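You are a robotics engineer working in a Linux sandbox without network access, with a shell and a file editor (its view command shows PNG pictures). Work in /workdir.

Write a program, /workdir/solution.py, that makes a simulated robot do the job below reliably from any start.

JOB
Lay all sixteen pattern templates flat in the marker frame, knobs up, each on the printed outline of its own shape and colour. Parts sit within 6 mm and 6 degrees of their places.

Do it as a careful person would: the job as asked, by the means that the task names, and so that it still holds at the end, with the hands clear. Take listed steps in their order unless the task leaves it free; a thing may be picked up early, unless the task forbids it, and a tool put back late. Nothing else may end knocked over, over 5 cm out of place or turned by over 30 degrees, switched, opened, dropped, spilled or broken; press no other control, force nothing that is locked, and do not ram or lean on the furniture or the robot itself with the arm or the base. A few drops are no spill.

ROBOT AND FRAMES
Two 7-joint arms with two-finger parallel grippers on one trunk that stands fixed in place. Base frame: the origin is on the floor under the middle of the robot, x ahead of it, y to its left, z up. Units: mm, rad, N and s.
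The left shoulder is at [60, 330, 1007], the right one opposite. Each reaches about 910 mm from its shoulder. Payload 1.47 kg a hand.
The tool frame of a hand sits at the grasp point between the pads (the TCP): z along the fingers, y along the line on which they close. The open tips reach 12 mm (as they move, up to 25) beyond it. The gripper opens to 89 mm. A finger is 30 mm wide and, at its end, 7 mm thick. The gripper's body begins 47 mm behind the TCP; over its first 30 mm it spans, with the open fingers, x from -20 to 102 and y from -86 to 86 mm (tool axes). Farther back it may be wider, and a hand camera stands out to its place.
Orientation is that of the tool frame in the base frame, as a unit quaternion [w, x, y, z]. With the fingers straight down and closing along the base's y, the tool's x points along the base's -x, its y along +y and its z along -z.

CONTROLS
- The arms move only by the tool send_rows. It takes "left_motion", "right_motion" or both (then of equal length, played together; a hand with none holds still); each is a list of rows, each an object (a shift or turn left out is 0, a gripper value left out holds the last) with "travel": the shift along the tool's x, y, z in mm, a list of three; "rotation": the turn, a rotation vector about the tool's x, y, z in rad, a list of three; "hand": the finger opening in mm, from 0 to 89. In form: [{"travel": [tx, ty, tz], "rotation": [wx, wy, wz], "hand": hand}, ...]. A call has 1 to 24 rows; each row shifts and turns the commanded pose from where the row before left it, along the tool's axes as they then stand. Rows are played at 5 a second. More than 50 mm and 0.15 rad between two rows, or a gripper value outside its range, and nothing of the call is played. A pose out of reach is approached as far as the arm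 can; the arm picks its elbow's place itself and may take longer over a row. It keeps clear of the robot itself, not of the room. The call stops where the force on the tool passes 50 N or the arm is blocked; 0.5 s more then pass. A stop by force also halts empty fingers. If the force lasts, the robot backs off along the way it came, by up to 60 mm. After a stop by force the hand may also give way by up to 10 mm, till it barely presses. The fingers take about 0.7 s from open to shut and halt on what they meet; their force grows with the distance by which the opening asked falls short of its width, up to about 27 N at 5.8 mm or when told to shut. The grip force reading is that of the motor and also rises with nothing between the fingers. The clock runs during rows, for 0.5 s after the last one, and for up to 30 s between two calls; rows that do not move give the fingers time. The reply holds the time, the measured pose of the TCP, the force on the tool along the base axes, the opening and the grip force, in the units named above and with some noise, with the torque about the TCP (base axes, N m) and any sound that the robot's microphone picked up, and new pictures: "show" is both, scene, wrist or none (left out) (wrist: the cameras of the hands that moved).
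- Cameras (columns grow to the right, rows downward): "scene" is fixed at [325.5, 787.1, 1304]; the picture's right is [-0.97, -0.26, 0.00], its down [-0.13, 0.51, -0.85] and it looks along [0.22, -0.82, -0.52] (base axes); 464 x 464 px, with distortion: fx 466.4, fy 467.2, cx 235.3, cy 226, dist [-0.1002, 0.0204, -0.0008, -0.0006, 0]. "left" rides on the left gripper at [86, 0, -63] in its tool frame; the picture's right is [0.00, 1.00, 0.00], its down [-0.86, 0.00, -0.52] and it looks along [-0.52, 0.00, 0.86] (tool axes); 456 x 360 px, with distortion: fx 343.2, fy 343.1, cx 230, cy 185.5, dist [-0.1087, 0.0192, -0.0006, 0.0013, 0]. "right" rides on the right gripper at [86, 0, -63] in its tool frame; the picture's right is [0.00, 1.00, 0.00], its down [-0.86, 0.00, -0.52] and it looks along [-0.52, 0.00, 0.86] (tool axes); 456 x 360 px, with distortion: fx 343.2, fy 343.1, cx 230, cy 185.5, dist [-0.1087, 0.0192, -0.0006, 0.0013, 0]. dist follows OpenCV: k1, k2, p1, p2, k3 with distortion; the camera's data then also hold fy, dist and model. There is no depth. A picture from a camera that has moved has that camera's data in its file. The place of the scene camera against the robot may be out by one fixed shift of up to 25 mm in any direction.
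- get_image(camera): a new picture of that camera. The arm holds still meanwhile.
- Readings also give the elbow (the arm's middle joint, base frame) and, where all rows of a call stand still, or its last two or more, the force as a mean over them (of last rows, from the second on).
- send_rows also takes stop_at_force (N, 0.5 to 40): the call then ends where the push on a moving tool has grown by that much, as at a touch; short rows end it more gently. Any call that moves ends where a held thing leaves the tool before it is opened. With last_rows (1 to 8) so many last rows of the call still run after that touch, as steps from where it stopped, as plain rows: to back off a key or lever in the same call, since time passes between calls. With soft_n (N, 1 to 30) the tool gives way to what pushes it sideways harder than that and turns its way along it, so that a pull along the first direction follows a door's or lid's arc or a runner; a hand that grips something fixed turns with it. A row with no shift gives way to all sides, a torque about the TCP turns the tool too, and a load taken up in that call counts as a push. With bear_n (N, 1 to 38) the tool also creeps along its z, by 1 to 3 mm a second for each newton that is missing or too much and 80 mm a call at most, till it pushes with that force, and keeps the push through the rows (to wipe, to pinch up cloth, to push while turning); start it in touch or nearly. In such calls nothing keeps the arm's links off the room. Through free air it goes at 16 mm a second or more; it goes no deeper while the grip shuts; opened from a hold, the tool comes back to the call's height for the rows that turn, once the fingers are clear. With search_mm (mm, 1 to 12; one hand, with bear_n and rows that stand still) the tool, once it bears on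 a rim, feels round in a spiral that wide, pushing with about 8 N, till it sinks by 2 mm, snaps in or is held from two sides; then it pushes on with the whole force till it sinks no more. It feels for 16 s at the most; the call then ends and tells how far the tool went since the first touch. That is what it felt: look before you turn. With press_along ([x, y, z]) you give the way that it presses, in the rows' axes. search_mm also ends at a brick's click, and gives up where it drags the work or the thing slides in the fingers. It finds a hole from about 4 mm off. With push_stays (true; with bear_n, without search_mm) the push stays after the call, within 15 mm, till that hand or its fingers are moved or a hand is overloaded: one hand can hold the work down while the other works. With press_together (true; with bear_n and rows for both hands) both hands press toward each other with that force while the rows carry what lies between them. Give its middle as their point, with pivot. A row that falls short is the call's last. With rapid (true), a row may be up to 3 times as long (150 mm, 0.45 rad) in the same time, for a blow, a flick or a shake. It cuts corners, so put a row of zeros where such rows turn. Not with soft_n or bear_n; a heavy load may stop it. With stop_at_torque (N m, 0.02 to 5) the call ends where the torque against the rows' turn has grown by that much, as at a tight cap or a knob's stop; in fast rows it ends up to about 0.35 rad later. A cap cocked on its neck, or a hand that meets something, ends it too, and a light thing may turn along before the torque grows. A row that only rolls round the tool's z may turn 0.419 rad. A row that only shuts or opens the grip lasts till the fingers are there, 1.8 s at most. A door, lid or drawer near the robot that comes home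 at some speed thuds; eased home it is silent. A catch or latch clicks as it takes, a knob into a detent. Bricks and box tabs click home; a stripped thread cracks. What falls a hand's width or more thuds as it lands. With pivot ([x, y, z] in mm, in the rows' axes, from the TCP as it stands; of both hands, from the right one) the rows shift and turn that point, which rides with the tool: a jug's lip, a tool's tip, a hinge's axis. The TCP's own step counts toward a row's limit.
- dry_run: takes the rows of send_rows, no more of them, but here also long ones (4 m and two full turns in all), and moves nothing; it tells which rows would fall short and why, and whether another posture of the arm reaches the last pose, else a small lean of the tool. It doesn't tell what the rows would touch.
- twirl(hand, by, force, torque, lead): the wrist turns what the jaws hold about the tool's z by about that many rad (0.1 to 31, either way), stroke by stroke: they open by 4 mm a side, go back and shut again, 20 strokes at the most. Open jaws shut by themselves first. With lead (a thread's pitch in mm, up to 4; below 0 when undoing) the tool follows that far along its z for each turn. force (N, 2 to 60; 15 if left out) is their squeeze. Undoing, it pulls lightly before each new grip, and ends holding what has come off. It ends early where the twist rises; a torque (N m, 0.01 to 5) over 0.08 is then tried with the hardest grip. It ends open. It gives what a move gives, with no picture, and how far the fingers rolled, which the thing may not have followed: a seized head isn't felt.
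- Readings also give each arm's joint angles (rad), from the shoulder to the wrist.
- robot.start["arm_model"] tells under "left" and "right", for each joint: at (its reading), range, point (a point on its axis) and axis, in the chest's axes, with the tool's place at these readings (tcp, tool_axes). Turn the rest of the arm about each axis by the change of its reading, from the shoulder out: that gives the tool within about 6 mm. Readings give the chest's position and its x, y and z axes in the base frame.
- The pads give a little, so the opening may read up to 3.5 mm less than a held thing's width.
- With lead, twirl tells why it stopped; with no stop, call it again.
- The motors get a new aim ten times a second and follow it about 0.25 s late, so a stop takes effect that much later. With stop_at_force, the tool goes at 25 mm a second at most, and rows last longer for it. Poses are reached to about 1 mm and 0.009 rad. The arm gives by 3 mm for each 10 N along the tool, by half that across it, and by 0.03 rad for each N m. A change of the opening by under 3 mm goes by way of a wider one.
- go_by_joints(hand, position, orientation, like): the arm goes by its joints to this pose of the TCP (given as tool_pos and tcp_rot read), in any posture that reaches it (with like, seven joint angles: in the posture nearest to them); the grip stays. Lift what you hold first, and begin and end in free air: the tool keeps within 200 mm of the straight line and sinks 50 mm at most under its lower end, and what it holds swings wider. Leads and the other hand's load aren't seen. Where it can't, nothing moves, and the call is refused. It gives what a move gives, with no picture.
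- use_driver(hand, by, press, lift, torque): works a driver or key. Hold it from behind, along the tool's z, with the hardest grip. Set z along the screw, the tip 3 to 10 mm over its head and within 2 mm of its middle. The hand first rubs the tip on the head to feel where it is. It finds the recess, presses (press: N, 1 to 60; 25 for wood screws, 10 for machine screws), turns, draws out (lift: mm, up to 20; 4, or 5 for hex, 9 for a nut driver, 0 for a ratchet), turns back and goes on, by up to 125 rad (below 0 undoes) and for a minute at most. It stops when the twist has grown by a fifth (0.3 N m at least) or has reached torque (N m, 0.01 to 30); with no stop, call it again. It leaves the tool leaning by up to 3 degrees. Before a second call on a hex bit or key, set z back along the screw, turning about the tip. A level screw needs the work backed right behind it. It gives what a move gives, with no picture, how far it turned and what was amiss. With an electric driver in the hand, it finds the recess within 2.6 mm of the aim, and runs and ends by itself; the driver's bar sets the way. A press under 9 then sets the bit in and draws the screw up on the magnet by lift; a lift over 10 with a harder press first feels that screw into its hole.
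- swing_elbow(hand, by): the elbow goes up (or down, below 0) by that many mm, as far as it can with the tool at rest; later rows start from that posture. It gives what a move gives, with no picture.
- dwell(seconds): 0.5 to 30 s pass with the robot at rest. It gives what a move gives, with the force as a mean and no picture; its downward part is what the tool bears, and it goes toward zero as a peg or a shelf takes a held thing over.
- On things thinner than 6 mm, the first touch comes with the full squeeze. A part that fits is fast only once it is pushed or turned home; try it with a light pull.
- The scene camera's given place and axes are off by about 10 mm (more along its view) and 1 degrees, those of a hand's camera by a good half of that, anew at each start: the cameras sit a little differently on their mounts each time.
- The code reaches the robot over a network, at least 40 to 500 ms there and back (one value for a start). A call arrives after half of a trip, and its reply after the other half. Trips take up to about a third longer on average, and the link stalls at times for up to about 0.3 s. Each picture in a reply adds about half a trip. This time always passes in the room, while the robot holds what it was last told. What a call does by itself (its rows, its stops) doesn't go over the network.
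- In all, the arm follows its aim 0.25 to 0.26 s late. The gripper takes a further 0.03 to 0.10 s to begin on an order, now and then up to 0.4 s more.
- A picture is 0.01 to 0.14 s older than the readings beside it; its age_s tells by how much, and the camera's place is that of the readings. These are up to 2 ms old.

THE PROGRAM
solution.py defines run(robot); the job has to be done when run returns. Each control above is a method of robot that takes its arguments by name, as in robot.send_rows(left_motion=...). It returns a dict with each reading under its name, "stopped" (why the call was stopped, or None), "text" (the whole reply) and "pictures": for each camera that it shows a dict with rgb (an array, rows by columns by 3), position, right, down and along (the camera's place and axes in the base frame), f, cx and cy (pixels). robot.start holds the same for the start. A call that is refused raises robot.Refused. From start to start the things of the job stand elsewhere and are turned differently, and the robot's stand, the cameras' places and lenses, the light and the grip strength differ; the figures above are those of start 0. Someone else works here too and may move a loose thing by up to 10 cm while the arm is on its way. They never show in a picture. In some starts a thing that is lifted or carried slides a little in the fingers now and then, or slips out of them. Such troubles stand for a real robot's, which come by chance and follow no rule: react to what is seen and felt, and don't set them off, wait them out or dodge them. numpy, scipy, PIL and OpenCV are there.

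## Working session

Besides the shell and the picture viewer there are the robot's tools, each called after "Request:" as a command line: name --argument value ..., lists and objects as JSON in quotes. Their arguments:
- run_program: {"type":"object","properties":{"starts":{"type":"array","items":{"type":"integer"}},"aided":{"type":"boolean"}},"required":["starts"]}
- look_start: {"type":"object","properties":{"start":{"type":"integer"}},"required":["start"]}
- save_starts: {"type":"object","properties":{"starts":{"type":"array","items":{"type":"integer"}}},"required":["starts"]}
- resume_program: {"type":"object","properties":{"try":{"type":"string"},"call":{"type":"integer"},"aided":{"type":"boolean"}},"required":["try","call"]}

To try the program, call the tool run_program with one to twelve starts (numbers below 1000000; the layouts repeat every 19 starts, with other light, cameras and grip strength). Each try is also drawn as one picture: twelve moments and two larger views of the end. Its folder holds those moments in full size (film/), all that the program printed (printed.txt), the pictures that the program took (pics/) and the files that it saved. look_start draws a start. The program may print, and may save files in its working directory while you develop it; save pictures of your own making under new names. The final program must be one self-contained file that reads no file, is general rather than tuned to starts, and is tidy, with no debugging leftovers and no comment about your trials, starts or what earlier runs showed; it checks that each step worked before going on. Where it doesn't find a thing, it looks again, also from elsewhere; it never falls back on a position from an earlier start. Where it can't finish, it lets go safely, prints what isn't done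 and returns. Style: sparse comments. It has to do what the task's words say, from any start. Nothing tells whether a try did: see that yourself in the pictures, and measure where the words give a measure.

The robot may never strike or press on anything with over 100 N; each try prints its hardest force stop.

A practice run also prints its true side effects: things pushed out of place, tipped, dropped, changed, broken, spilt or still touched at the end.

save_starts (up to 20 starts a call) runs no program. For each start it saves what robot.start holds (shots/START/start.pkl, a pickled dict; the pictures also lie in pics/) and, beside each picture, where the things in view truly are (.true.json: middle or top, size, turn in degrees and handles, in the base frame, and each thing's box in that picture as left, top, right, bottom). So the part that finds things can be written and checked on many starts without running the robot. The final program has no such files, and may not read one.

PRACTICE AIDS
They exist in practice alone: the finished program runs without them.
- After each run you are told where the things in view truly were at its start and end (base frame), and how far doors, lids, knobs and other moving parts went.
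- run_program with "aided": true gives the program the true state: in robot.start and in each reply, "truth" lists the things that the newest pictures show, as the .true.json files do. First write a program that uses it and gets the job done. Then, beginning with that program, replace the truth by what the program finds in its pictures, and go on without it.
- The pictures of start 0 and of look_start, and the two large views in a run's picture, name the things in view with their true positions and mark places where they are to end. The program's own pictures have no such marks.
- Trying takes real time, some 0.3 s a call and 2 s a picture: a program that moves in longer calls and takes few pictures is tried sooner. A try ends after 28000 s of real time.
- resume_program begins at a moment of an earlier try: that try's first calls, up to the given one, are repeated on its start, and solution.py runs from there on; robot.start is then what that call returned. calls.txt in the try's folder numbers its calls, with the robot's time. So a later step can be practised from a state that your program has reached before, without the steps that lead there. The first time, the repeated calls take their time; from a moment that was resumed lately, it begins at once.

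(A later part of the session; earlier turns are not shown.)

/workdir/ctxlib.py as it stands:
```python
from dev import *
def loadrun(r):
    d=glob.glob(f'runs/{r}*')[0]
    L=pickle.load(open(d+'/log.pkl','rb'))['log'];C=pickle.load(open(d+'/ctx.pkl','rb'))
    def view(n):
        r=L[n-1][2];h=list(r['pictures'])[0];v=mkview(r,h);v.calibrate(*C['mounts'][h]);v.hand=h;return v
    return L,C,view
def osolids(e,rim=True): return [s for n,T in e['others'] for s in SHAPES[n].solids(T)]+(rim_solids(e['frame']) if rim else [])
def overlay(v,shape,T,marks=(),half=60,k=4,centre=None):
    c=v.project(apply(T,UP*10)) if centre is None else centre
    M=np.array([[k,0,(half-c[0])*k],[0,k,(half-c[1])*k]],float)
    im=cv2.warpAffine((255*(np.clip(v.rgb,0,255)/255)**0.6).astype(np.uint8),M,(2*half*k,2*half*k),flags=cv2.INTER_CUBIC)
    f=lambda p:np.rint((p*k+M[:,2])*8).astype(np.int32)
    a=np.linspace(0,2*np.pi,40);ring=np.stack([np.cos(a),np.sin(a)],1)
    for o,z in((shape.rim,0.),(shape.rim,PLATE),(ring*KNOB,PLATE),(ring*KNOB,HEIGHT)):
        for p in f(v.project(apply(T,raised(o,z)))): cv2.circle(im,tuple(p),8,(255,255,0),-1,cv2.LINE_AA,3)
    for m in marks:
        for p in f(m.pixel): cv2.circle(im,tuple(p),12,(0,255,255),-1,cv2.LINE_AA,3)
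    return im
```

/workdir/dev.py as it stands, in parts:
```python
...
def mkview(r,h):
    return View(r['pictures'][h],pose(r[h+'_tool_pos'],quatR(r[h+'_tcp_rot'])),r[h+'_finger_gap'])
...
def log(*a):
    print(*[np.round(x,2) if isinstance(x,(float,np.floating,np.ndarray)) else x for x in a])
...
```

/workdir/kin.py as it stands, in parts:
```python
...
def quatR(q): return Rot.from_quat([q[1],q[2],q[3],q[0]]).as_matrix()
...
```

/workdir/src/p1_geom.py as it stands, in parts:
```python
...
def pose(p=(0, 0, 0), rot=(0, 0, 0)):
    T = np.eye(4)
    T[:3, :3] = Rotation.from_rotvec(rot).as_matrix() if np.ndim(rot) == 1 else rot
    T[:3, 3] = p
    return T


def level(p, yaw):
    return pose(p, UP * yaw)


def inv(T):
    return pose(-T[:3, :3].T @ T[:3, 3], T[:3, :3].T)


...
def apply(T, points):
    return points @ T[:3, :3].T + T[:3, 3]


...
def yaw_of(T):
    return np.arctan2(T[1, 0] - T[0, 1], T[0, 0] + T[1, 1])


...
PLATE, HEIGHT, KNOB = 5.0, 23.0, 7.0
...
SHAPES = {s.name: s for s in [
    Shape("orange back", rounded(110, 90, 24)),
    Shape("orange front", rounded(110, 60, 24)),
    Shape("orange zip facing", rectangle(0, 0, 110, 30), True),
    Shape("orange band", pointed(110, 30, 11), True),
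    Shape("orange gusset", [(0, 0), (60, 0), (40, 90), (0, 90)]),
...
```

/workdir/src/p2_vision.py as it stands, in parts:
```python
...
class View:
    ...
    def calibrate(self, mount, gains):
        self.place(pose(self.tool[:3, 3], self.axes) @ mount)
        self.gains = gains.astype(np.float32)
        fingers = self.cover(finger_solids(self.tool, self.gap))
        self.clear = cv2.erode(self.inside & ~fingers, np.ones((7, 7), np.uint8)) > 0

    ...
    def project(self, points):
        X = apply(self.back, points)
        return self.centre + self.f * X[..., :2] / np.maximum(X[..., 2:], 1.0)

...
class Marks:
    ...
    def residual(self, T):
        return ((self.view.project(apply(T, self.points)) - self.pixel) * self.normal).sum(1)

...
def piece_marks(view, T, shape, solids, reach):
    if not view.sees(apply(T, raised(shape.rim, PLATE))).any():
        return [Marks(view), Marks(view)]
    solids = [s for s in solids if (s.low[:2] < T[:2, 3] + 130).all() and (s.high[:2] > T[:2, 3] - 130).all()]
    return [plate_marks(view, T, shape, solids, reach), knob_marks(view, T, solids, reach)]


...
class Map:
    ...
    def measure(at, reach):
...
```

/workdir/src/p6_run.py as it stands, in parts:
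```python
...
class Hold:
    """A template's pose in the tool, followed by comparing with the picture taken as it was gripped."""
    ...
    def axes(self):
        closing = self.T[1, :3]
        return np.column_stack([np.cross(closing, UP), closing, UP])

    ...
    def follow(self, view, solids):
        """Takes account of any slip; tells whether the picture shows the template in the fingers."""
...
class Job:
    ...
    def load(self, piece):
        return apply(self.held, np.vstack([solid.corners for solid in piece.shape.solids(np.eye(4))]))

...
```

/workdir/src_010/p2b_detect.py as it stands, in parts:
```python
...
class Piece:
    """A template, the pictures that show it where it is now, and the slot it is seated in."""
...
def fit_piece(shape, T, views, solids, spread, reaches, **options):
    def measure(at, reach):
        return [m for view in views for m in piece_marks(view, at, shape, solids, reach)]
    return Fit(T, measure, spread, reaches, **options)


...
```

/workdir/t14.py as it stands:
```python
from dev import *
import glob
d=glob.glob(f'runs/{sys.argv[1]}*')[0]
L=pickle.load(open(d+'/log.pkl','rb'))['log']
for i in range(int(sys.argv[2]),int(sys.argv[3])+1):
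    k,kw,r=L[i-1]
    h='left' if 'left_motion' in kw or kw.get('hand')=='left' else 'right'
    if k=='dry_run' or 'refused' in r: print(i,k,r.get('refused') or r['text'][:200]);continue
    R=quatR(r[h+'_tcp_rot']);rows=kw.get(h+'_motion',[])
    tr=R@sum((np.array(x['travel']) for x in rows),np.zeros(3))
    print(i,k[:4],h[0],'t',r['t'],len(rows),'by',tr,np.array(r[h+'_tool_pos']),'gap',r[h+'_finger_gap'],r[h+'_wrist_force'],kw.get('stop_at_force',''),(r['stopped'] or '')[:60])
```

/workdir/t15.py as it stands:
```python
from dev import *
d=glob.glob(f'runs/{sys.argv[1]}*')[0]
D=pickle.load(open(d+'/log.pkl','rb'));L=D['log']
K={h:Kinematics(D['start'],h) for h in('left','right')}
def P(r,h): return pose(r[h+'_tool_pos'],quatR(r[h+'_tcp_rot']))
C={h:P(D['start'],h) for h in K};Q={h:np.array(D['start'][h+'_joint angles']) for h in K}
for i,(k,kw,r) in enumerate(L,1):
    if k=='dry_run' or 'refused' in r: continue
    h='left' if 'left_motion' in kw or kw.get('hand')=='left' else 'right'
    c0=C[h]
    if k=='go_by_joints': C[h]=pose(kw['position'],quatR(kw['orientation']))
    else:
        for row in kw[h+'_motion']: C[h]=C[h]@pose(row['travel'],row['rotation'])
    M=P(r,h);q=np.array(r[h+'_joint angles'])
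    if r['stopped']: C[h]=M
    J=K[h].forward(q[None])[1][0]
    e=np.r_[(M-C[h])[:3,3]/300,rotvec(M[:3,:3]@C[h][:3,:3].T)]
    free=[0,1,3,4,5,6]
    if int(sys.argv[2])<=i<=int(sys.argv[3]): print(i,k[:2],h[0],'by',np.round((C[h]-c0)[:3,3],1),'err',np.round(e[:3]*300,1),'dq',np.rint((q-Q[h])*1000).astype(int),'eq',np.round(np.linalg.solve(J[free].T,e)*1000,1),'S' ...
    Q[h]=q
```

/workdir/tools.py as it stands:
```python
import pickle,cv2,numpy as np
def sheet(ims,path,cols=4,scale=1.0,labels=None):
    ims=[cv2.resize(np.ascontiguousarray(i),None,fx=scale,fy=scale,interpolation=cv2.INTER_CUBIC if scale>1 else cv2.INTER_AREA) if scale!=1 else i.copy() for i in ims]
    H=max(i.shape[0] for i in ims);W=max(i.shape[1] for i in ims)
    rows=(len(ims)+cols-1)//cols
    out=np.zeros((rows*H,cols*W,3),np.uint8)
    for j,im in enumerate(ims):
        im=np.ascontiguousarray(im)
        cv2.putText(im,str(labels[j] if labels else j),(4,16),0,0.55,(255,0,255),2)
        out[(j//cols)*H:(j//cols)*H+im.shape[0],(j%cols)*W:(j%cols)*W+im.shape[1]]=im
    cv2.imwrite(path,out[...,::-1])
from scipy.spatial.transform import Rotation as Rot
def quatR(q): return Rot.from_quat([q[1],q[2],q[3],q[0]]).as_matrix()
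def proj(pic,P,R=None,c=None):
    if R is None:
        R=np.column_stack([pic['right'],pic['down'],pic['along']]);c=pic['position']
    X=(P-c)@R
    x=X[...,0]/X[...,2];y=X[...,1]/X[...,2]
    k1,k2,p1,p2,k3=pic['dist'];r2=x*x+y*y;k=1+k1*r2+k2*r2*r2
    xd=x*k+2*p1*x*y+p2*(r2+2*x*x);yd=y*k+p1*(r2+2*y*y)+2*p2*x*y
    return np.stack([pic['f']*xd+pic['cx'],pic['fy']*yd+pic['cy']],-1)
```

View /workdir/runs/012_start11/film.png

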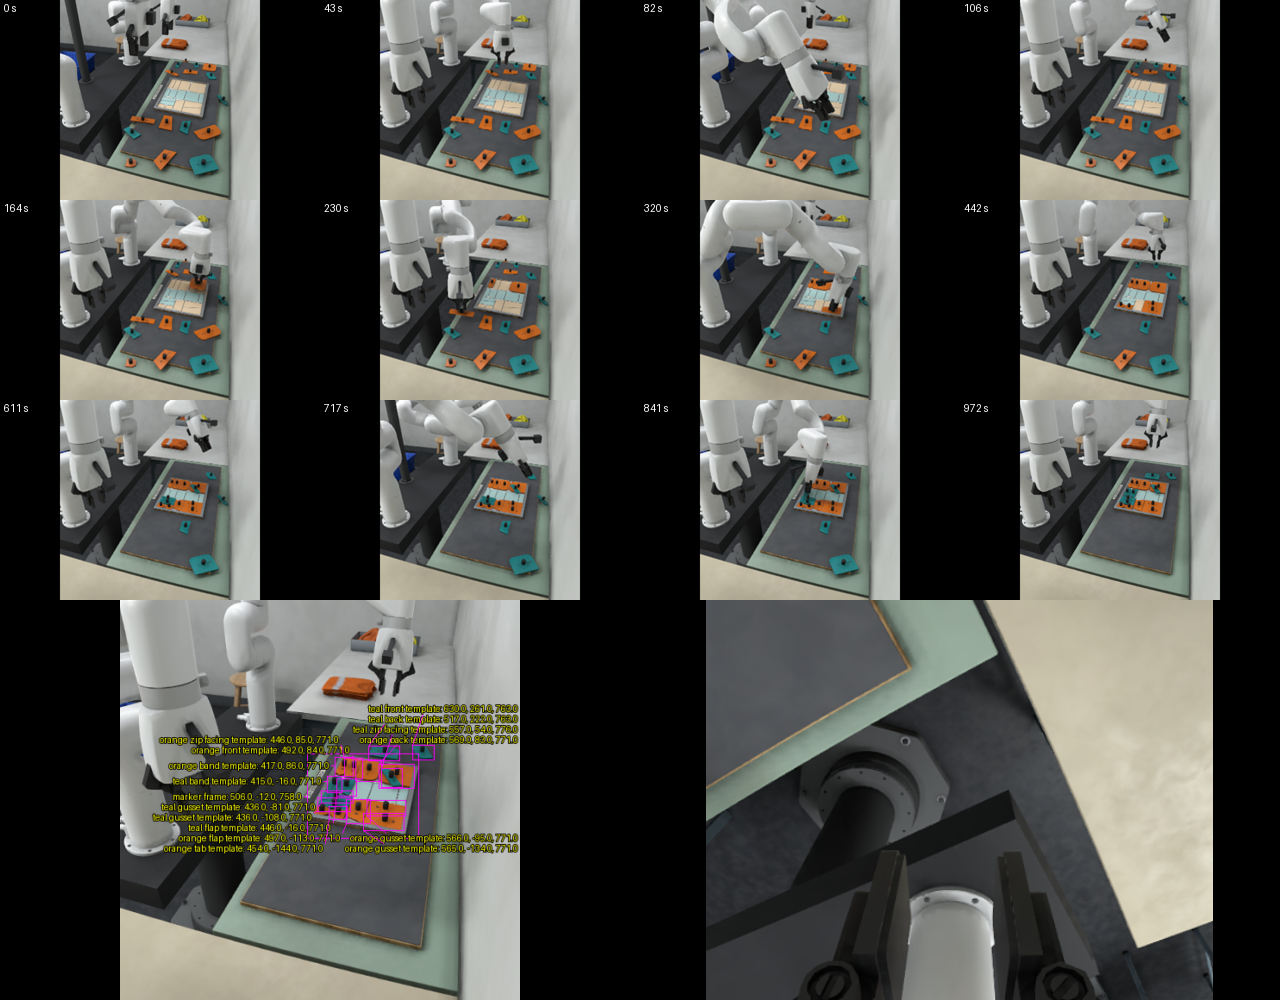

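```bash
cd /workdir; cat pv.py; cat > pv2.py <<'E'
# usage: pv2.py RUN n n n ... -> v/a.png (raw pictures of these calls)
from dev import *
d=glob.glob(f'runs/{sys.argv[1]}*')[0]
L=pickle.load(open(d+'/log.pkl','rb'))['log']
ims=[]
for n in map(int,sys.argv[2:]):
    im=list(L[n-1][2]['pictures'].values())[0]['rgb'].copy()
    cv2.putText(im,str(n),(5,18),0,0.6,(255,255,0),2);ims.append(im)
while len(ims)%3 and len(ims)>3: ims.append(ims[0]*0)
cv2.imwrite('v/a.png',np.vstack([np.hstack(ims[i:i+3]) for i in range(0,len(ims),3)])[...,::-1])
E
python pv2.py 012_start11 339 341 343; for s in 1 4 6 9; do python lg.py 012_start$s\$ 2>/dev/null; done; sed -i "s#glob.glob(f'runs/{sys.argv\[1\]}\*')#glob.glob(f'runs/{sys.argv[1]}' + '*' * ('start' not in sys.argv[1]))#" lg.py t14.py pv2.py t15.py; sed -i "s#glob.glob(f'runs/{r}\*')#glob.glob(f'runs/{r}' + '*' * ('start' not in r))#" ctxlib.py; python lg.py 012_start1; python lg.py 012_start9
```

```text
import sys,pickle,glob
from tools import *
d=sys.argv[1];L=pickle.load(open(glob.glob(f'runs/{d}*')[0]+'/log.pkl','rb'))['log']
idx=[]
for a in sys.argv[2:]:
    if '-' in a: x,y=map(int,a.split('-')); idx+=[i for i in range(x,y+1) if L[i-1][2]['pictures']]
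    else: idx.append(int(a))
ims=[p['rgb'] for i in idx for p in L[i-1][2]['pictures'].values()]
sheet(ims,'v/a.png',3,labels=idx)
== runs/012_start1 ['real 928 s cpu 43']
31 calibration [504.3  -21.56 760.13] 0.23 [5, 5]
found 16
88 orange band left slot 1 lean 10.0 cost 0.0
     99 grip 49 68 1 [ 0.04 -0.02 0.05] [-0.01 -0.01 -0.02]
     99 grip 54 68 1 [-0.09 -0.01 0.23] [-0.06 -0.24 -0.06]
109 orange zip facing right slot 2 lean 20.0 cost 0.3
     122 grip 28 63 0 [ 0.04 0.05 -0. ] [ 0.01 0. -0.03]
     122 grip 44 65 0 [-0.5 0.15 0.23] [-0.06 2.99 -2.16]
133 orange front right slot 3 lean 10.0 cost 0.0
     146 grip 25 38 4 [ 0.56 -0.49 0.06] [0.01 0.05 0.24]
     146 grip 35 37 4 [ 0.82 -0.06 -0.75] [0.02 0.76 2.55]
156 orange gusset right slot 4 lean 10.0 cost 0.0
     167 STOPPED stopped in row 9 (right hand): the held thing left the tool; the commanded pose is now the measured one
     167 TROUBLE: stopped in row 9 (right hand): the held thing left the tool; the commanded pose is now the measured one
     175 found orange gusset [ 559.34 -119.05 760.13] 99.4 0.0 0.5
194 orange gusset right slot 5 lean 10.0 cost 0.0
     206 grip 54 69 0 [0.02 0.09 0.04] [-0.01 -0.02 0.09]
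     206 grip 66 69 0 [-0.83 0.07 1.2 ] [ 0.02 0.05 -0.28]
     212 down [0.27 0.27 0.99] [ 0.11 0.06 -0.17] [0.2 0. 0.3]
216 orange tab left slot 6 lean 10.0 cost 0.3
     228 grip 11 22 0 [ 0.07 -0. 0.01] [0. 0. 0.]
     228 grip 22 22 0 [-0.92 -0.11 2.53] [ 0.01 -0.86 -10.44]
     234 blocked [0.57 0.75 2.49] [0.22 0.08 0.27] [-0.8 0.3 0.3]
     236 grip 21 22 0 [-0.01 0.01 -0. ] [ 0. -0. -0.01]
     236 grip 20 22 0 [-0.26 0.02 0.94] [ 0.01 -1.74 0.11]
     240 blocked [0.35 0.34 2.5 ] [0.12 0.02 0.24] [ 0.2 -0.5 0.9]
     242 grip 22 22 0 [-0.01 -0.01 -0. ] [ 0. -0. -0.01]
     242 grip 20 22 0 [-0.21 -0.04 0.94] [ 0.02 -2. -0.18]
     248 blocked [0.43 0.9 2.4 ] [ 0.16 0. -0.15] [ 0.4 -1.2 0.3]
     250 grip 21 22 0 [-0.01 0.01 0. ] [ 0. -0. -0.01]
     250 grip 20 22 0 [-0.25 -0.01 1.01] [ 0.02 -1.89 -0.35]
     254 blocked [0.68 0.3 2.6 ] [0.13 0.02 0.17] [-0.1 0.3 0.4]
     255 TROUBLE: the template did not go in
     260 set down [0.13 0.15 2.41]
271 orange tab right slot 6 lean 20.0 cost 0.41
     281 grip 17 18 0 [-0.1 0.03 -0.01] [-0. -0.01 -0.01]
     281 grip 18 19 0 [-0.71 0.01 1.58] [ 0.01 -1.05 0.23]
289 orange tab right slot 7 lean 10.0 cost 0.0
     302 grip 20 26 0 [ 0.04 -0.02 0.01] [-0. 0. 0.01]
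     302 grip 25 27 0 [-1.64 0.14 3.43] [ 0. -2.84 -0.5 ]
312 teal gusset left slot 8 lean 10.0 cost 0.3
     326 grip 40 45 0 [-0.03 0.19 0. ] [ 0. 0. -0.14]
     326 grip 25 45 0 [-0.29 -1.03 4.1 ] [ 0. -11.85 -3.31]
336 teal gusset left slot 9 lean 40.0 cost 1.53
     349 TROUBLE: the template was not seen in the fingers
     349 grip 21 44 0 [-0.07 0.07 0. ] [-0. 0. 0.]
     349 grip 25 44 0 [ 0.12 -0.1 1.69] [-0.01 -3.27 -0.34]
     355 set down [-0.51 -0.19 0.2 ]
367 teal gusset right slot 9 lean 10.0 cost 0.43
     378 grip 35 55 0 [-0.02 -0.22 -0.01] [-0.03 -0. 0.11]
     378 grip 40 55 0 [-0.34 -0.16 0.03] [-0.14 0.98 0.66]
404 teal zip facing right slot 11 lean 20.0 cost 0.02
     415 grip 21 59 0 [-0.01 0.03 0.01] [ 0. 0. -0.04]
     415 grip 32 57 0 [ 0.18 0.12 -0.22] [ 0.05 1.96 -3.21]
423 teal band right slot 12 lean 20.0 cost 0.07
     435 grip 23 38 0 [-0.02 -0.02 0. ] [-0. 0. 0.02]
     435 grip 29 38 0 [-0.24 0.04 0.82] [0.02 1.63 1.1 ]
466 teal back right slot 14 lean 20.0 cost 0.0
     473 hold 62 67 [ 1.08 -0.04 -0.01] [-0. -0.02 0.04]
485 teal front left slot [440.11 214.36 752.13] lean -30.0 cost 7.21
     498 set down [-0.53 0.25 0.02]
     501 place 88 88 0.99 [ 1.65 1.41 -1.15] 0.47
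501 teal front left slot 15 lean 10.0 cost 0.01
     513 grip 9 58 2 [-0.17 0.31 -0.02] [-0. -0.01 -0.13]
     513 grip 49 57 2 [-0.81 0.48 -1.42] [-0.02 0.18 0.36]
     519 down [0.35 0.39 0.92] [ 0.23 0.25 -0.1 ] [-0.9 0.2 0.9]
== runs/012_start9 ['real 956 s cpu 42']
61 calibration [499.47  18.54 760.04] 0.26 [5, 5]
found 16
118 orange band left slot 1 lean 50.0 cost 3.63
139 orange zip facing right slot 2 lean 20.0 cost 0.3
     153 grip 48 68 0 [ 0.1 -0.09 0.04] [-0.01 -0. 0.01]
     153 grip 47 68 0 [ 0.06 -0.12 0.22] [-0.07 -0.27 0.03]
207 orange gusset right slot 5 lean 20.0 cost 0.0
     220 grip 50 59 0 [-0.16 0.02 0.02] [-0.01 0.01 0.14]
     220 grip 54 59 0 [-0.18 -0.09 1.57] [ 0.01 -2.47 0.06]
230 orange tab right slot 6 lean 10.0 cost 0.05
     243 grip 19 25 0 [ 0.01 -0.05 0. ] [ 0. 0. -0.]
     243 grip 17 24 0 [ 0.69 -0.21 -0.38] [ 0.02 -1.05 -5.06]
251 orange tab left slot 7 lean 20.0 cost 0.3
     259 hold 13 19 [ 0.27 0.1 -0. ] [-0.01 -0. 0.01]
     263 grip 3 18 0 [ 0. -0.01 0. ] [0. 0. 0.]
     263 grip 11 19 0 [-1.83 -0.07 3.1 ] [0.02 0.67 1.3 ]
     269 blocked [-0.51 -0.24 2.94] [ 0.14 -0.1 0.26] [-0.2 0. 0.2]
     271 grip 11 19 0 [-0.02 0. -0. ] [ 0. 0. -0.]
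     271 grip 11 19 0 [-0.25 -0.06 -0.1 ] [ 0.01 0.75 -0.23]
     275 blocked [0.05 0.31 2.94] [ 0.06 -0.1 -0.24] [-0.1 -0.5 -0.5]
     277 grip 11 19 0 [-0.02 -0.01 -0. ] [ 0. 0. -0.]
     277 grip 10 18 0 [-0.34 -0.08 0.25] [ 0.01 0.61 -0.09]
     281 blocked [0.42 0.04 7.29] [0. 0.39 0.14] [-0.2 -0.5 1. ]
     283 grip 11 19 0 [-0.02 -0. -0. ] [ 0. 0. -0.]
     283 grip 11 19 0 [-0.26 -0.06 -0.05] [ 0.01 0.81 -0.31]
     286 blocked [-0.23 -0.72 3.04] [-0.18 -0.1 0.19] [0.7 0. 0.8]
     287 TROUBLE: the template did not go in
     292 set down [-0.27 -0.29 3.32]
     295 place 53 53 0.98 [-1.56 0.22 0.48] 0.48
303 orange tab right slot 7 lean 10.0 cost 0.35
     313 grip 18 24 0 [ 0.07 -0.07 0.02] [0. 0. 0.02]
     313 grip 23 24 0 [-0.79 -0.2 2.2 ] [ 0.01 -3.09 -0.86]
     316 blocked [-0.43 0.06 3.24] [-0.1 -0.11 0.17] [ 0.3 -1. 1. ]
     318 grip 20 25 0 [-0.02 -0.05 -0. ] [ 0. -0. 0.01]
     318 grip 20 25 0 [ 0.77 -0.18 -1.08] [ 0.02 -0.19 -0.39]
     324 blocked [-0.9 -0.45 2.8 ] [ 0.27 0.05 -0.08] [ 0.3 0. -0.1]
     332 blocked [-0.65 -0.55 2.91] [ 0.1 -0.45 0.46] [ 0.1 -0.4 -0.3]
     334 grip 20 25 0 [-0.03 0.03 -0.01] [ 0. -0. -0.01]
     334 grip 21 25 0 [ 0.94 -0.01 -1.14] [ 0.01 -0.44 -0.22]
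     340 blocked [-0.29 -0.34 2.96] [-0.33 -0.17 0.3 ] [ 0.9 -0.8 0.3]
     341 TROUBLE: the template did not go in
     346 set down [-0.17 -0.39 3.02]
356 orange tab right slot 7 lean 10.0 cost 0.13
     369 grip 21 23 0 [ 0.05 -0.05 0.01] [0. 0. 0.02]
     369 grip 23 24 0 [-0.45 -0.13 1.47] [ 0.02 -2.07 -0.48]
400 teal gusset left slot 9 lean 10.0 cost 0.32
     412 grip 36 49 0 [ 0.04 -0.04 0.03] [ 0.01 -0.01 -0.02]
     412 grip 38 49 0 [-0.91 -0.12 1.22] [-0.1 -0.19 0. ]
442 teal zip facing right slot 11 lean 10.0 cost 0.0
     453 grip 26 56 2 [-0.02 0.03 0.02] [ 0.01 0. -0.03]
     453 grip 37 57 2 [-0.82 -0.38 0.74] [-0.02 0.7 -0.59]
     458 down [-0.14 -0.37 0.77] [-0.08 -0.08 -0.26] [-0.3 -0.4 0.7]
481 teal flap left slot 13 lean 30.0 cost 0.2
     488 hold 37 57 [0.08 0.22 0. ] [-0.02 -0. 0.5 ]
523 teal front left slot 15 lean 10.0 cost 0.3
     558 laid teal gusset [ 1.47 -1.25 -0.24] 1.81 137 151
```

View /workdir/v/a.png

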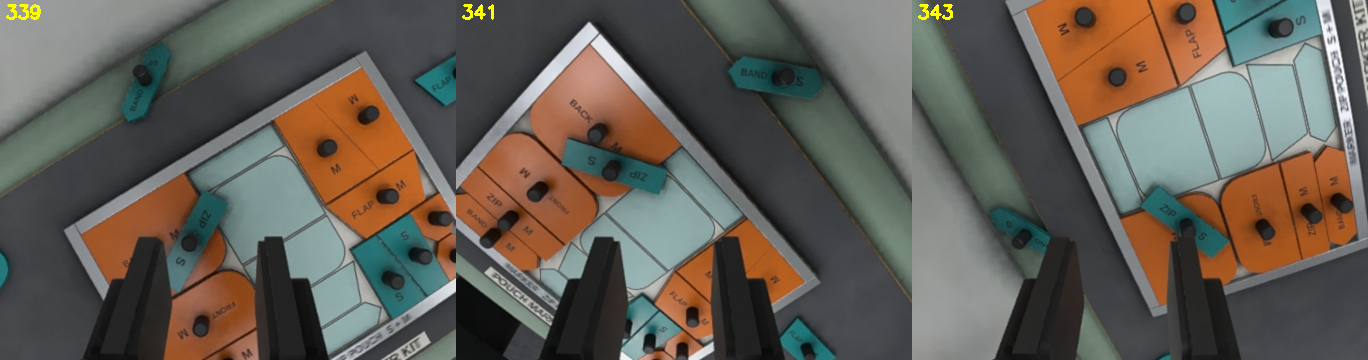

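```bash
cd /workdir; python - <<'E'
import pickle
L=pickle.load(open('runs/012_start3/log.pkl','rb'))['log']
print(L[153][2]['text'][:700]); print(L[152][2]['left_joint angles'],L[153][2]['left_joint angles'])
E
cat > mkhold.py <<'E'
# gathers in-hand cases with their outcome into cal/hold_RUN.pkl
from ctxlib import *
def toolat(L,n,h):
    while h+'_tool_pos' not in L[n-1][2]: n-=1
    r=L[n-1][2];return pose(r[h+'_tool_pos'],quatR(r[h+'_tcp_rot']))
for d in sorted(sum((glob.glob(f'runs/{a}*') for a in sys.argv[1:]),[])):
    r=d[5:];L,C,view=loadrun(r);out=[];cur=None
    for e in C['ctx']:
        if e['kind']=='pick':
            cur=None
            if e['held'] is None: continue
            n=max(i for i in range(e['n'],e['n1']+1) if L[i-1][2]['pictures'])
            cur=dict(run=r,shape=e['shape'],T0=e['T0'],ref=n,e=e,looks=[])
        elif e['kind']=='check_grip' and cur: cur['looks'].append(e)
        elif e['kind']=='release' and cur and cur['looks'] and e['T'][2,3]>757:
            v=view(e['n1']);s=SHAPES[e['shape']];h=v.hand
            f=fit_piece(s,level((*e['T'][:2,3],e['frame'][2,3]),yaw_of(e['T'])),[v],osolids(e),(3,3,.01,1e-4,1e-4,.1),(4,2.5,1.2,.7))
            stop=max(i for i in range(cur['looks'][-1]['n'],e['n']+1) if L[i-1][2].get('stopped'))
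            tool=toolat(L,e['n']+1,h);T=f.T.copy();T[2,3]+=tool[2,3]-toolat(L,stop,h)[2,3]
            lk=cur['looks'][-1]
            pk=lambda n:(L[n-1][2],h,C['mounts'][h])
            out.append(dict(run=r,shape=e['shape'],T0=cur['T0'],ref=pk(cur['ref']),refe=cur['e'],look=pk(lk['n']),looke=lk,n=lk['n'],true=inv(tool)@T,share=f.share,tries=len(cur['looks'])))
    pickle.dump(out,open(f'cal/hold_{r}.pkl','wb'));print(r,len(out))
E
python mkhold.py 011 012
cat > t18.py <<'E'
from ctxlib import *
def mk(p):
    v=mkview(p[0],p[1]);v.calibrate(*p[2]);return v
def cases(pat='*'): return [c for f in sorted(glob.glob(f'cal/hold_{pat}.pkl')) for c in pickle.load(open(f,'rb'))]
import dev
LAST=[]
dev.log=lambda *a:LAST.append(a)
def err(H,T,true):
    d=inv(true)@T
    return np.r_[H.axes().T@d[:3,3],np.degrees(yaw_of(d))]
if __name__=='__main__':
  E=[];E0=[];SH=[]
  for c in cases():
    H=Hold(mk(c['ref']),Piece(SHAPES[c['shape']],c['T0']),osolids(c['refe']));T0=H.T
    ok=H.follow(mk(c['look']),osolids(c['looke'],False))
    e,e0=err(H,H.T,c['true']),err(H,T0,c['true']);E.append(e);E0.append(e0)
    g=[a for a in LAST if 'grip' in a[0]];LAST.clear()
    if not ok or (abs(e)>(0.9,0.9,1.6,1.5)).any() or (len(sys.argv)>1 and (abs(e0)>(0.9,0.9,1.6,1.5)).any()): print(c['run'],c['n'],c['shape'],ok,c['tries'],'err',e,'unfollowed',e0,[(a[1],a[2]) for a in g],round(c['share'],2))
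  for X in(E,E0): print(np.mean(X,0),np.std(X,0),np.percentile(np.abs(X),90,axis=0),len(X))
E
python t18.py 1
```

```text
t: 290.7
left_tool_pos: [479.8, -228.5, 999.5]
left_tcp_rot: [-0.073, -0.509, 0.857, -0.044]
left_wrist_force: [-0.5, 0.4, -0.1]
left_wrist_torque: [-0.01, 0.02, -0.02]
left_finger_gap: 27.6
left_gripper_force: 0.0
left_joint angles: [0.86, 1.065, 0.047, 0.337, 0.119, 1.674, -1.171]
left_elbow: [244.9, 116.2, 1104.6]
left hand out of reach, approached as far as the arm can: row 2 (row 2: the arm is stretched; short by 14.0 mm and 0.0 rad)
right_tool_pos: [300.1, -470.5, 999.9]
right_tcp_rot: [0.0, 0.969, -0.248, -0.002]
right_wrist_force: [1.4, -0.6, 0.5]
right_wrist_torque: [0.0, 0.01, 0.0]
right_finger_gap: 27.5
right_gripper_force: 0.0
right_joint angles: [-0.513, -0.696, -0.014, 2.543, -
[0.887, 0.771, 0.045, 0.853, 0.124, 1.445, -1.164] [0.86, 1.065, 0.047, 0.337, 0.119, 1.674, -1.171]
011_start0 16
011_start2 16
011_start5 16
011_start8 16
012_start1 18
012_start10 16
012_start11 13
012_start3 4
012_start4 16
012_start6 16
012_start7 16
012_start9 18
011_start0 142 orange front True 1 err [-0.14 -0.21  0.   -0.06] unfollowed [-0.47 -0.2  -0.1  -2.48] [(26, 36), (33, 33)] 1.0
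011_start0 348 teal band True 1 err [-0.54 -0.13  1.7  -0.45] unfollowed [0.18 0.1  0.31 0.2 ] [(29, 35), (36, 36)] 0.98
011_start0 426 teal front True 1 err [-1.03 -0.1  -0.26 -0.  ] unfollowed [-0.98 -0.17 -0.3   0.06] [(47, 52), (52, 53)] 0.98
011_start2 82 orange back True 1 err [-0.24 -0.87  0.15  0.27] unfollowed [-0.02 -1.07  0.06  0.28] [(81, 85), (80, 85)] 1.0
011_start2 290 orange gusset True 1 err [-1.2   0.47  1.52 -0.83] unfollowed [-0.07  0.27  0.08 -0.5 ] [(41, 71), (68, 70)] 1.0
011_start2 487 teal flap True 1 err [ 1.01 -0.07 -0.18 -0.12] unfollowed [ 1.02 -0.03 -0.2  -0.18] [(24, 38), (29, 39)] 1.0
011_start2 512 teal back True 1 err [0.08 1.36 0.13 0.18] unfollowed [0.06 1.21 0.08 0.09] [(51, 54), (45, 56)] 0.99
011_start2 555 teal front True 1 err [ 0.17 -0.83  0.74  0.34] unfollowed [ 1.28 -0.38 -0.1   0.39] [(28, 54), (48, 55)] 1.0
011_start5 308 teal gusset True 1 err [0.35 0.86 0.4  0.02] unfollowed [ 0.44  0.98  0.39 -0.04] [(27, 38), (28, 33)] 1.0
011_start5 428 teal back True 1 err [ 0.55 -0.9   0.    0.14] unfollowed [ 0.54 -0.97 -0.    0.11] [(54, 78), (64, 78)] 0.95
011_start8 120 orange zip facing False 1 err [-0.3  -0.06 -0.03  0.08] unfollowed [-0.3  -0.06 -0.03  0.08] [(35, 71), (34, 71)] 1.0
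011_start8 225 orange tab True 1 err [-1.57 -0.02  1.79  1.3 ] unfollowed [-1.16 -0.02  0.14  0.04] [(8, 19), (15, 19)] 0.97
011_start8 249 orange tab False 1 err [-0.08  0.19  0.1  -0.06] unfollowed [-0.08  0.19  0.1  -0.06] [(10, 21), (13, 23)] 0.97
011_start8 268 teal gusset True 1 err [-0.1   0.89  0.13 -0.2 ] unfollowed [-0.13  1.09  0.08 -0.17] [(44, 52), (48, 52)] 0.95
011_start8 373 teal band True 1 err [-0.41 -0.2   2.37 -0.23] unfollowed [ 0.02  0.01  0.42 -0.07] [(22, 35), (31, 36)] 1.0
011_start8 393 teal flap True 1 err [-4.01  0.34  2.55 -1.52] unfollowed [-0.33  0.27 -0.29  0.26] [(16, 45), (37, 47)] 1.0
012_start1 122 orange zip facing True 1 err [ 1.14 -0.88  0.19  0.14] unfollowed [ 1.65 -1.02 -0.02  2.3 ] [(28, 63), (44, 65)] 1.0
012_start1 146 orange front True 1 err [ 0.37 -0.32  0.3  -0.09] unfollowed [-0.46 -0.26  1.04 -2.63] [(25, 38), (35, 37)] 0.85
012_start1 250 orange tab True 4 err [-1.1  -0.25  2.44 -0.35] unfollowed [-0.21 -0.17 -0.11 10.61] [(11, 22), (21, 22)] 1.0
012_start1 349 teal gusset False 1 err [ 0.13 -0.2   0.19  0.07] unfollowed [ 0.13 -0.2   0.19  0.07] [(21, 44), (25, 44)] 1.0
012_start1 378 teal gusset True 1 err [ 0.91  0.67 -0.03 -0.61] unfollowed [ 0.93  0.89 -0.01 -0.72] [(35, 55), (40, 55)] 1.0
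012_start1 415 teal zip facing True 1 err [ 0.58  0.02 -0.55  0.32] unfollowed [ 0.39 -0.1  -0.33  3.53] [(21, 59), (32, 57)] 0.84
012_start1 435 teal band True 1 err [-0.9  -0.41 -0.08 -0.34] unfollowed [-0.89 -0.39 -0.08 -0.36] [(23, 38), (29, 38)] 1.0
012_start1 513 teal front True 1 err [-1.2   0.6   0.96  0.19] unfollowed [-0.39  0.12  2.38 -0.17] [(9, 58), (49, 57)] 0.94
012_start10 169 orange gusset True 1 err [ 1.69 -0.87  0.61 -0.03] unfollowed [ 2.04 -0.96  0.21 -0.22] [(56, 77), (74, 77)] 1.0
012_start10 232 orange tab True 1 err [ 0.92 -0.51 -0.08  0.31] unfollowed [ 0.93 -0.52 -0.08  0.32] [(17, 19), (17, 19)] 1.0
012_start10 272 teal gusset True 1 err [-0.07  1.25  0.22 -0.72] unfollowed [-0.11  1.11  0.16 -0.69] [(42, 56), (42, 56)] 0.96
012_start11 195 orange gusset True 2 err [ 1.71  1.31  0.45 -0.56] unfollowed [ 2.17  1.41  5.75 -0.62] [(1, 63), (61, 64)] 1.0
012_start11 235 orange tab True 1 err [-1.05  0.05  1.16 -1.37] unfollowed [ 0.02  0.09 -0.12 -0.83] [(18, 25), (22, 24)] 1.0
012_start3 101 orange band True 1 err [-0.67  1.16 -0.14 -0.09] unfollowed [-0.58  1.1  -0.16 -0.08] [(66, 67), (67, 67)] 0.98
012_start4 82 orange back True 1 err [ 1.16  0.18  0.15 -0.3 ] unfollowed [ 1.29  0.21  0.09 -0.31] [(98, 99), (99, 99)] 0.96
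012_start4 260 orange tab True 1 err [ 1.35 -0.14 -0.91 -0.57] unfollowed [ 1.34 -0.08 -0.92 -0.59] [(22, 27), (27, 27)] 0.98
012_start4 312 teal gusset True 1 err [ 0.78  0.45  0.9  -0.09] unfollowed [ 2.44  0.49  0.67 -0.34] [(9, 26), (22, 27)] 0.91
012_start4 430 teal back True 1 err [-0.59 -0.79  0.47  0.1 ] unfollowed [-0.29 -1.14  4.94  0.41] [(20, 54), (54, 55)] 0.98
012_start6 100 orange band True 1 err [ 1.56 -0.84 -0.5  -0.4 ] unfollowed [ 1.51 -0.93 -0.52 -0.38] [(47, 56), (45, 56)] 0.98
012_start6 184 orange gusset True 1 err [ 0.7  -1.95 -0.03 -0.17] unfollowed [ 0.75 -1.97 -0.05 -0.24] [(53, 53), (53, 53)] 0.97
012_start6 298 teal gusset True 1 err [-0.44  1.32  0.17  0.03] unfollowed [-0.42  1.33  0.14  0.04] [(56, 56), (56, 56)] 0.96
012_start6 320 orange flap True 1 err [ 1.1   0.06  0.01 -0.87] unfollowed [ 1.14  0.11  0.02 -0.91] [(37, 39), (37, 39)] 0.91
012_start6 405 teal back True 1 err [-0.18 -1.07  0.33  0.15] unfollowed [-0.2  -1.13  0.29  0.1 ] [(53, 58), (54, 58)] 1.0
012_start7 148 orange front True 1 err [ 2.15 -0.19 -0.05 -0.03] unfollowed [ 1.98 -0.11 -0.12  2.45] [(23, 33), (32, 36)] 0.99
012_start7 169 orange gusset True 1 err [-0.23 -1.09  0.18  0.11] unfollowed [-0.23 -1.05  0.1   0.26] [(63, 74), (68, 73)] 1.0
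012_start7 239 orange tab True 1 err [-0.83  0.08  0.08  0.17] unfollowed [-0.91  0.02  0.07  0.16] [(8, 15), (9, 15)] 1.0
012_start7 261 teal gusset True 1 err [-1.54  1.07  0.62 -0.03] unfollowed [-1.38  1.27 -0.09  0.21] [(32, 47), (39, 46)] 0.94
012_start7 307 orange flap True 1 err [-0.73 -0.06 -0.22 -0.48] unfollowed [-0.22  0.06  4.57 -0.8 ] [(13, 33), (31, 42)] 0.97
012_start7 388 teal flap True 3 err [-1.38  0.23  1.8   0.23] unfollowed [ 0.25  0.04 -0.68  6.62] [(11, 43), (36, 42)] 0.95
012_start7 413 teal back True 1 err [ 0.02 -0.83  0.14 -0.29] unfollowed [-0.   -0.97  0.07 -0.33] [(50, 59), (48, 59)] 0.95
012_start9 243 orange tab True 1 err [-0.64  0.96  0.01 -1.03] unfollowed [-0.64  1.01  0.01 -1.03] [(19, 25), (17, 24)] 0.98
012_start9 283 orange tab False 4 err [ 0.31  0.25  0.23 -0.18] unfollowed [ 0.31  0.25  0.23 -0.18] [(3, 18), (9, 20)] 1.0
012_start9 412 teal gusset True 1 err [-0.37  1.08  0.23 -0.16] unfollowed [-0.41  1.11  0.2  -0.14] [(36, 49), (38, 49)] 0.98
012_start9 493 teal flap True 1 err [-1.31  0.84 -1.08 -0.07] unfollowed [-1.27  0.73 -1.1  -0.11] [(42, 51), (47, 51)] 1.0
[-0.02  0.05  0.12 -0.05] [0.66 0.47 0.52 0.36] [1.01 0.84 0.86 0.57] 181
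[0.1  0.04 0.06 0.08] [0.59 0.49 0.73 1.08] [0.89 0.96 0.47 0.67] 181
```

```bash
cd /workdir; cat > t19.py <<'E'
from t18 import *
want=[tuple(a.split(':')) for a in sys.argv[1:]]
ims=[]
for c in cases():
    if (c['run'],str(c['n'])) not in want: continue
    vr,vl=mk(c['ref']),mk(c['look']);s=SHAPES[c['shape']]
    H=Hold(vr,Piece(s,c['T0']),osolids(c['refe']))
    col=[]
    for v,so,ref in((vr,osolids(c['refe']),1),(vl,osolids(c['looke'],False),0)):
        T=v.tool@H.T
        ms=piece_marks(v,T,s,so,1.2) if ref else H.measure(v,so,T,1.2)
        print(c['run'],c['n'],'ref' if ref else 'look',[np.round(m.residual(T),1).tolist() for m in ms][:1]) if 0 else 0
        im=cv2.resize((255*(np.clip(v.rgb,0,255)/255)**0.7).astype(np.uint8)[110:370,110:370],None,fx=2,fy=2,interpolation=cv2.INTER_CUBIC)
        for m in ms:
            for p,n,r in zip(v.project(apply(T,m.points)),m.normal,m.residual(T)):
                a=(p-110+.25)*2;b=a-n*r*14
                cv2.line(im,tuple(np.rint(a*8).astype(int)),tuple(np.rint(b*8).astype(int)),(255,255,0),1,cv2.LINE_AA,3);cv2.circle(im,tuple(np.rint(a*8).astype(int)),10,(255,0,255),-1,cv2.LINE_AA,3)
        col.append(im)
    ims.append(np.vstack(col))
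cv2.imwrite('v/a.png',np.hstack(ims)[...,::-1])
E
python t19.py 011_start8:393 011_start8:120 012_start9:283
```

```text
(no output)
```

View /workdir/v/a.png

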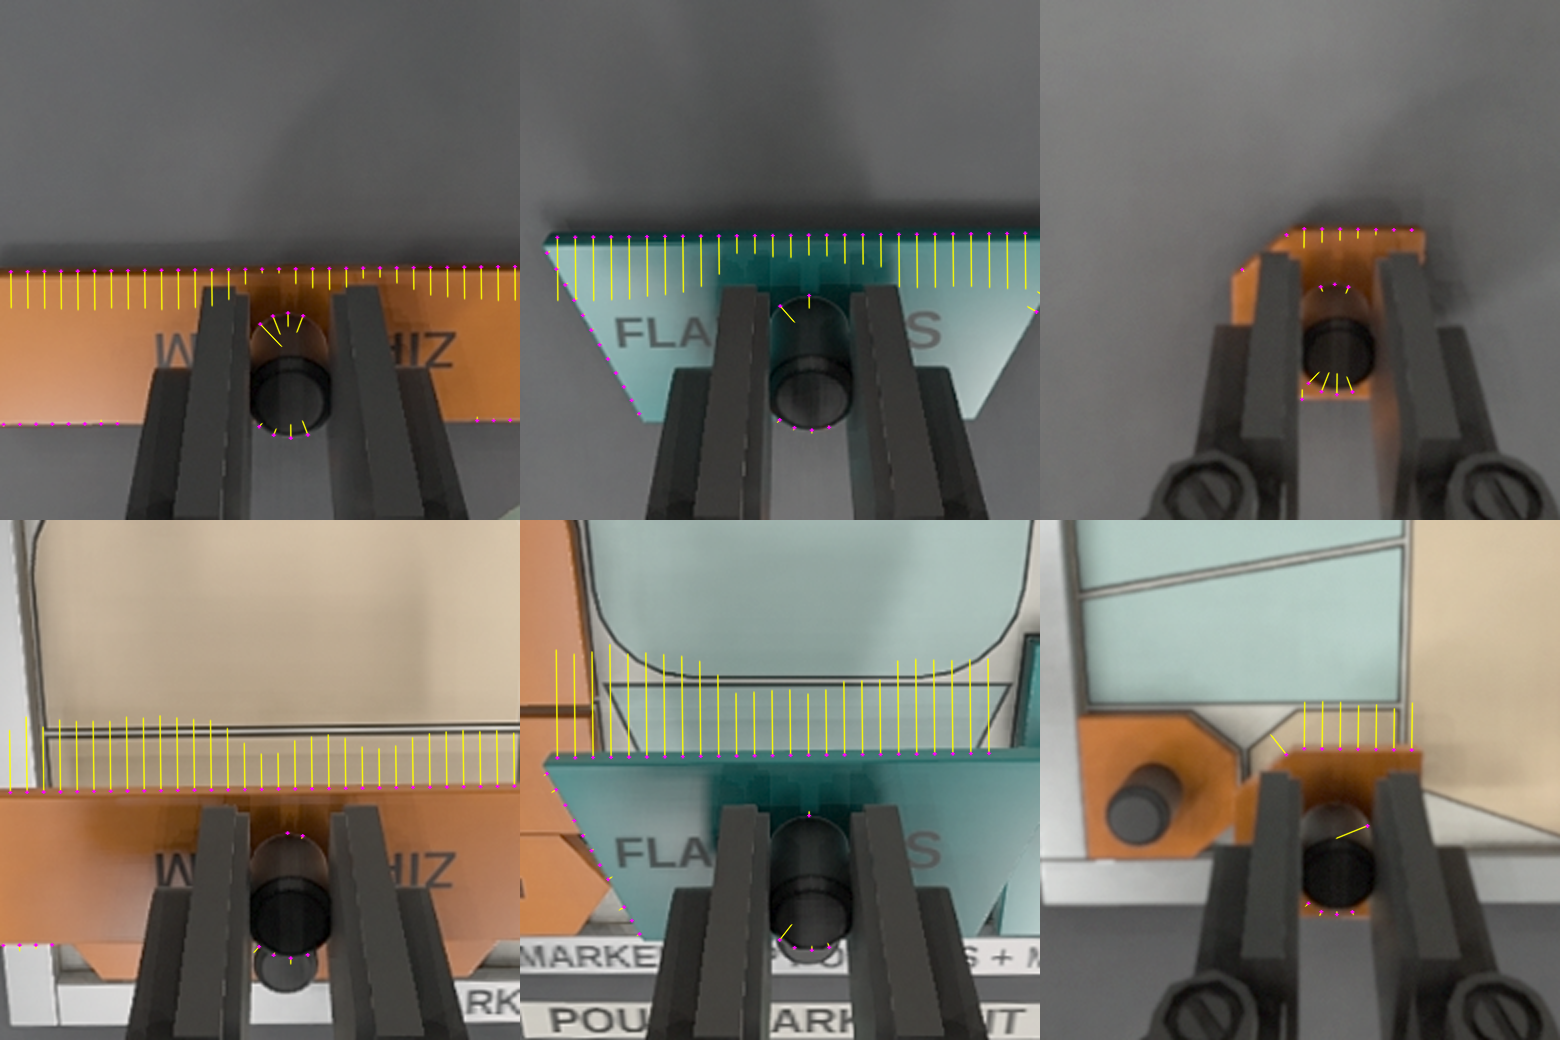

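```bash
cd /workdir; cat > t20.py <<'E'
from t18 import *
import collections
S=collections.defaultdict(list)
for c in cases():
    vr,vl=mk(c['ref']),mk(c['look']);s=SHAPES[c['shape']]
    H=Hold(vr,Piece(s,c['T0']),osolids(c['refe']))
    if (abs(err(H,H.T,c['true']))>(1.5,1.5,1.2,1.2)).any(): continue
    for name,v,so in(('ref',vr,osolids(c['refe'])),('look',vl,osolids(c['looke'],False))):
        T=v.tool@H.T;m,k=piece_marks(v,T,s,so,1.5);r=m.residual(T);f=m.points[:,2]<PLATE
        w=(m.sigma-.35)/.4
        big=f&(w>2)
        S[name,'face frac']+=list((r/np.maximum(w,1e-3))[big]);S[name,'far']+=list(r[~f]);S[name,'narrow']+=list(r[f&~big])
        rk=k.residual(T);S[name,'knob base']+=list(rk[k.points[:,2]==PLATE]);S[name,'knob top']+=list(rk[k.points[:,2]>21]);S[name,'knob side']+=list(rk[(k.points[:,2]<21)&(k.points[:,2]>5)])
        S[name,'found plate'].append(len(r)/max(m.tried,1));S[name,'found knob'].append(len(rk)/max(k.tried,1))
        if name=='look':
            m,k,l=H.measure(v,so,T,1.5);r=m.residual(T);S['corr','far']+=list(r[m.points[:,2]==PLATE]);rk=k.residual(T)
            S['corr','knob base']+=list(rk[k.points[:,2]==PLATE]);S['corr','knob top']+=list(rk[k.points[:,2]>21]);S['corr','letters']+=list(l.residual(T))
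for k in sorted(S): 
    if S[k]: print(k,len(S[k]),np.percentile(S[k],[2,10,50,90,98]))
E
python t20.py
```

```text
('corr', 'far') 3547 [-1.15 -0.78 -0.23  0.3   0.81]
('corr', 'knob base') 569 [-4.78 -0.95  0.09  1.04  2.39]
('corr', 'knob top') 680 [-1.63 -0.97 -0.09  0.72  1.71]
('corr', 'letters') 284 [-0.31 -0.16 -0.02  0.2   0.32]
('look', 'face frac') 2382 [-0.81 -0.62 -0.36  0.13  0.53]
('look', 'far') 3547 [-1.07 -0.73 -0.13  0.45  0.9 ]
('look', 'found knob') 165 [0.44 0.5  0.89 1.   1.  ]
('look', 'found plate') 165 [0.86 0.95 1.   1.   1.  ]
('look', 'knob base') 569 [-4.18 -0.23  0.64  1.68  2.69]
('look', 'knob side') 2 [2.07 2.17 2.66 3.14 3.24]
('look', 'knob top') 680 [-1.14 -0.31  0.31  1.4   2.31]
('look', 'narrow') 966 [-2.02 -1.36 -0.33  0.67  1.25]
('ref', 'face frac') 2407 [-0.34 -0.11  0.26  0.6   0.74]
('ref', 'far') 4075 [-0.37 -0.14  0.08  0.33  0.68]
('ref', 'found knob') 165 [0.44 0.56 0.9  1.   1.  ]
('ref', 'found plate') 165 [0.7  0.87 1.   1.   1.  ]
('ref', 'knob base') 640 [-3.82 -0.06  0.63  1.64  2.38]
('ref', 'knob top') 676 [-0.49 -0.16  0.48  1.45  2.4 ]
('ref', 'narrow') 1007 [-0.85 -0.32  0.17  0.98  1.37]
```

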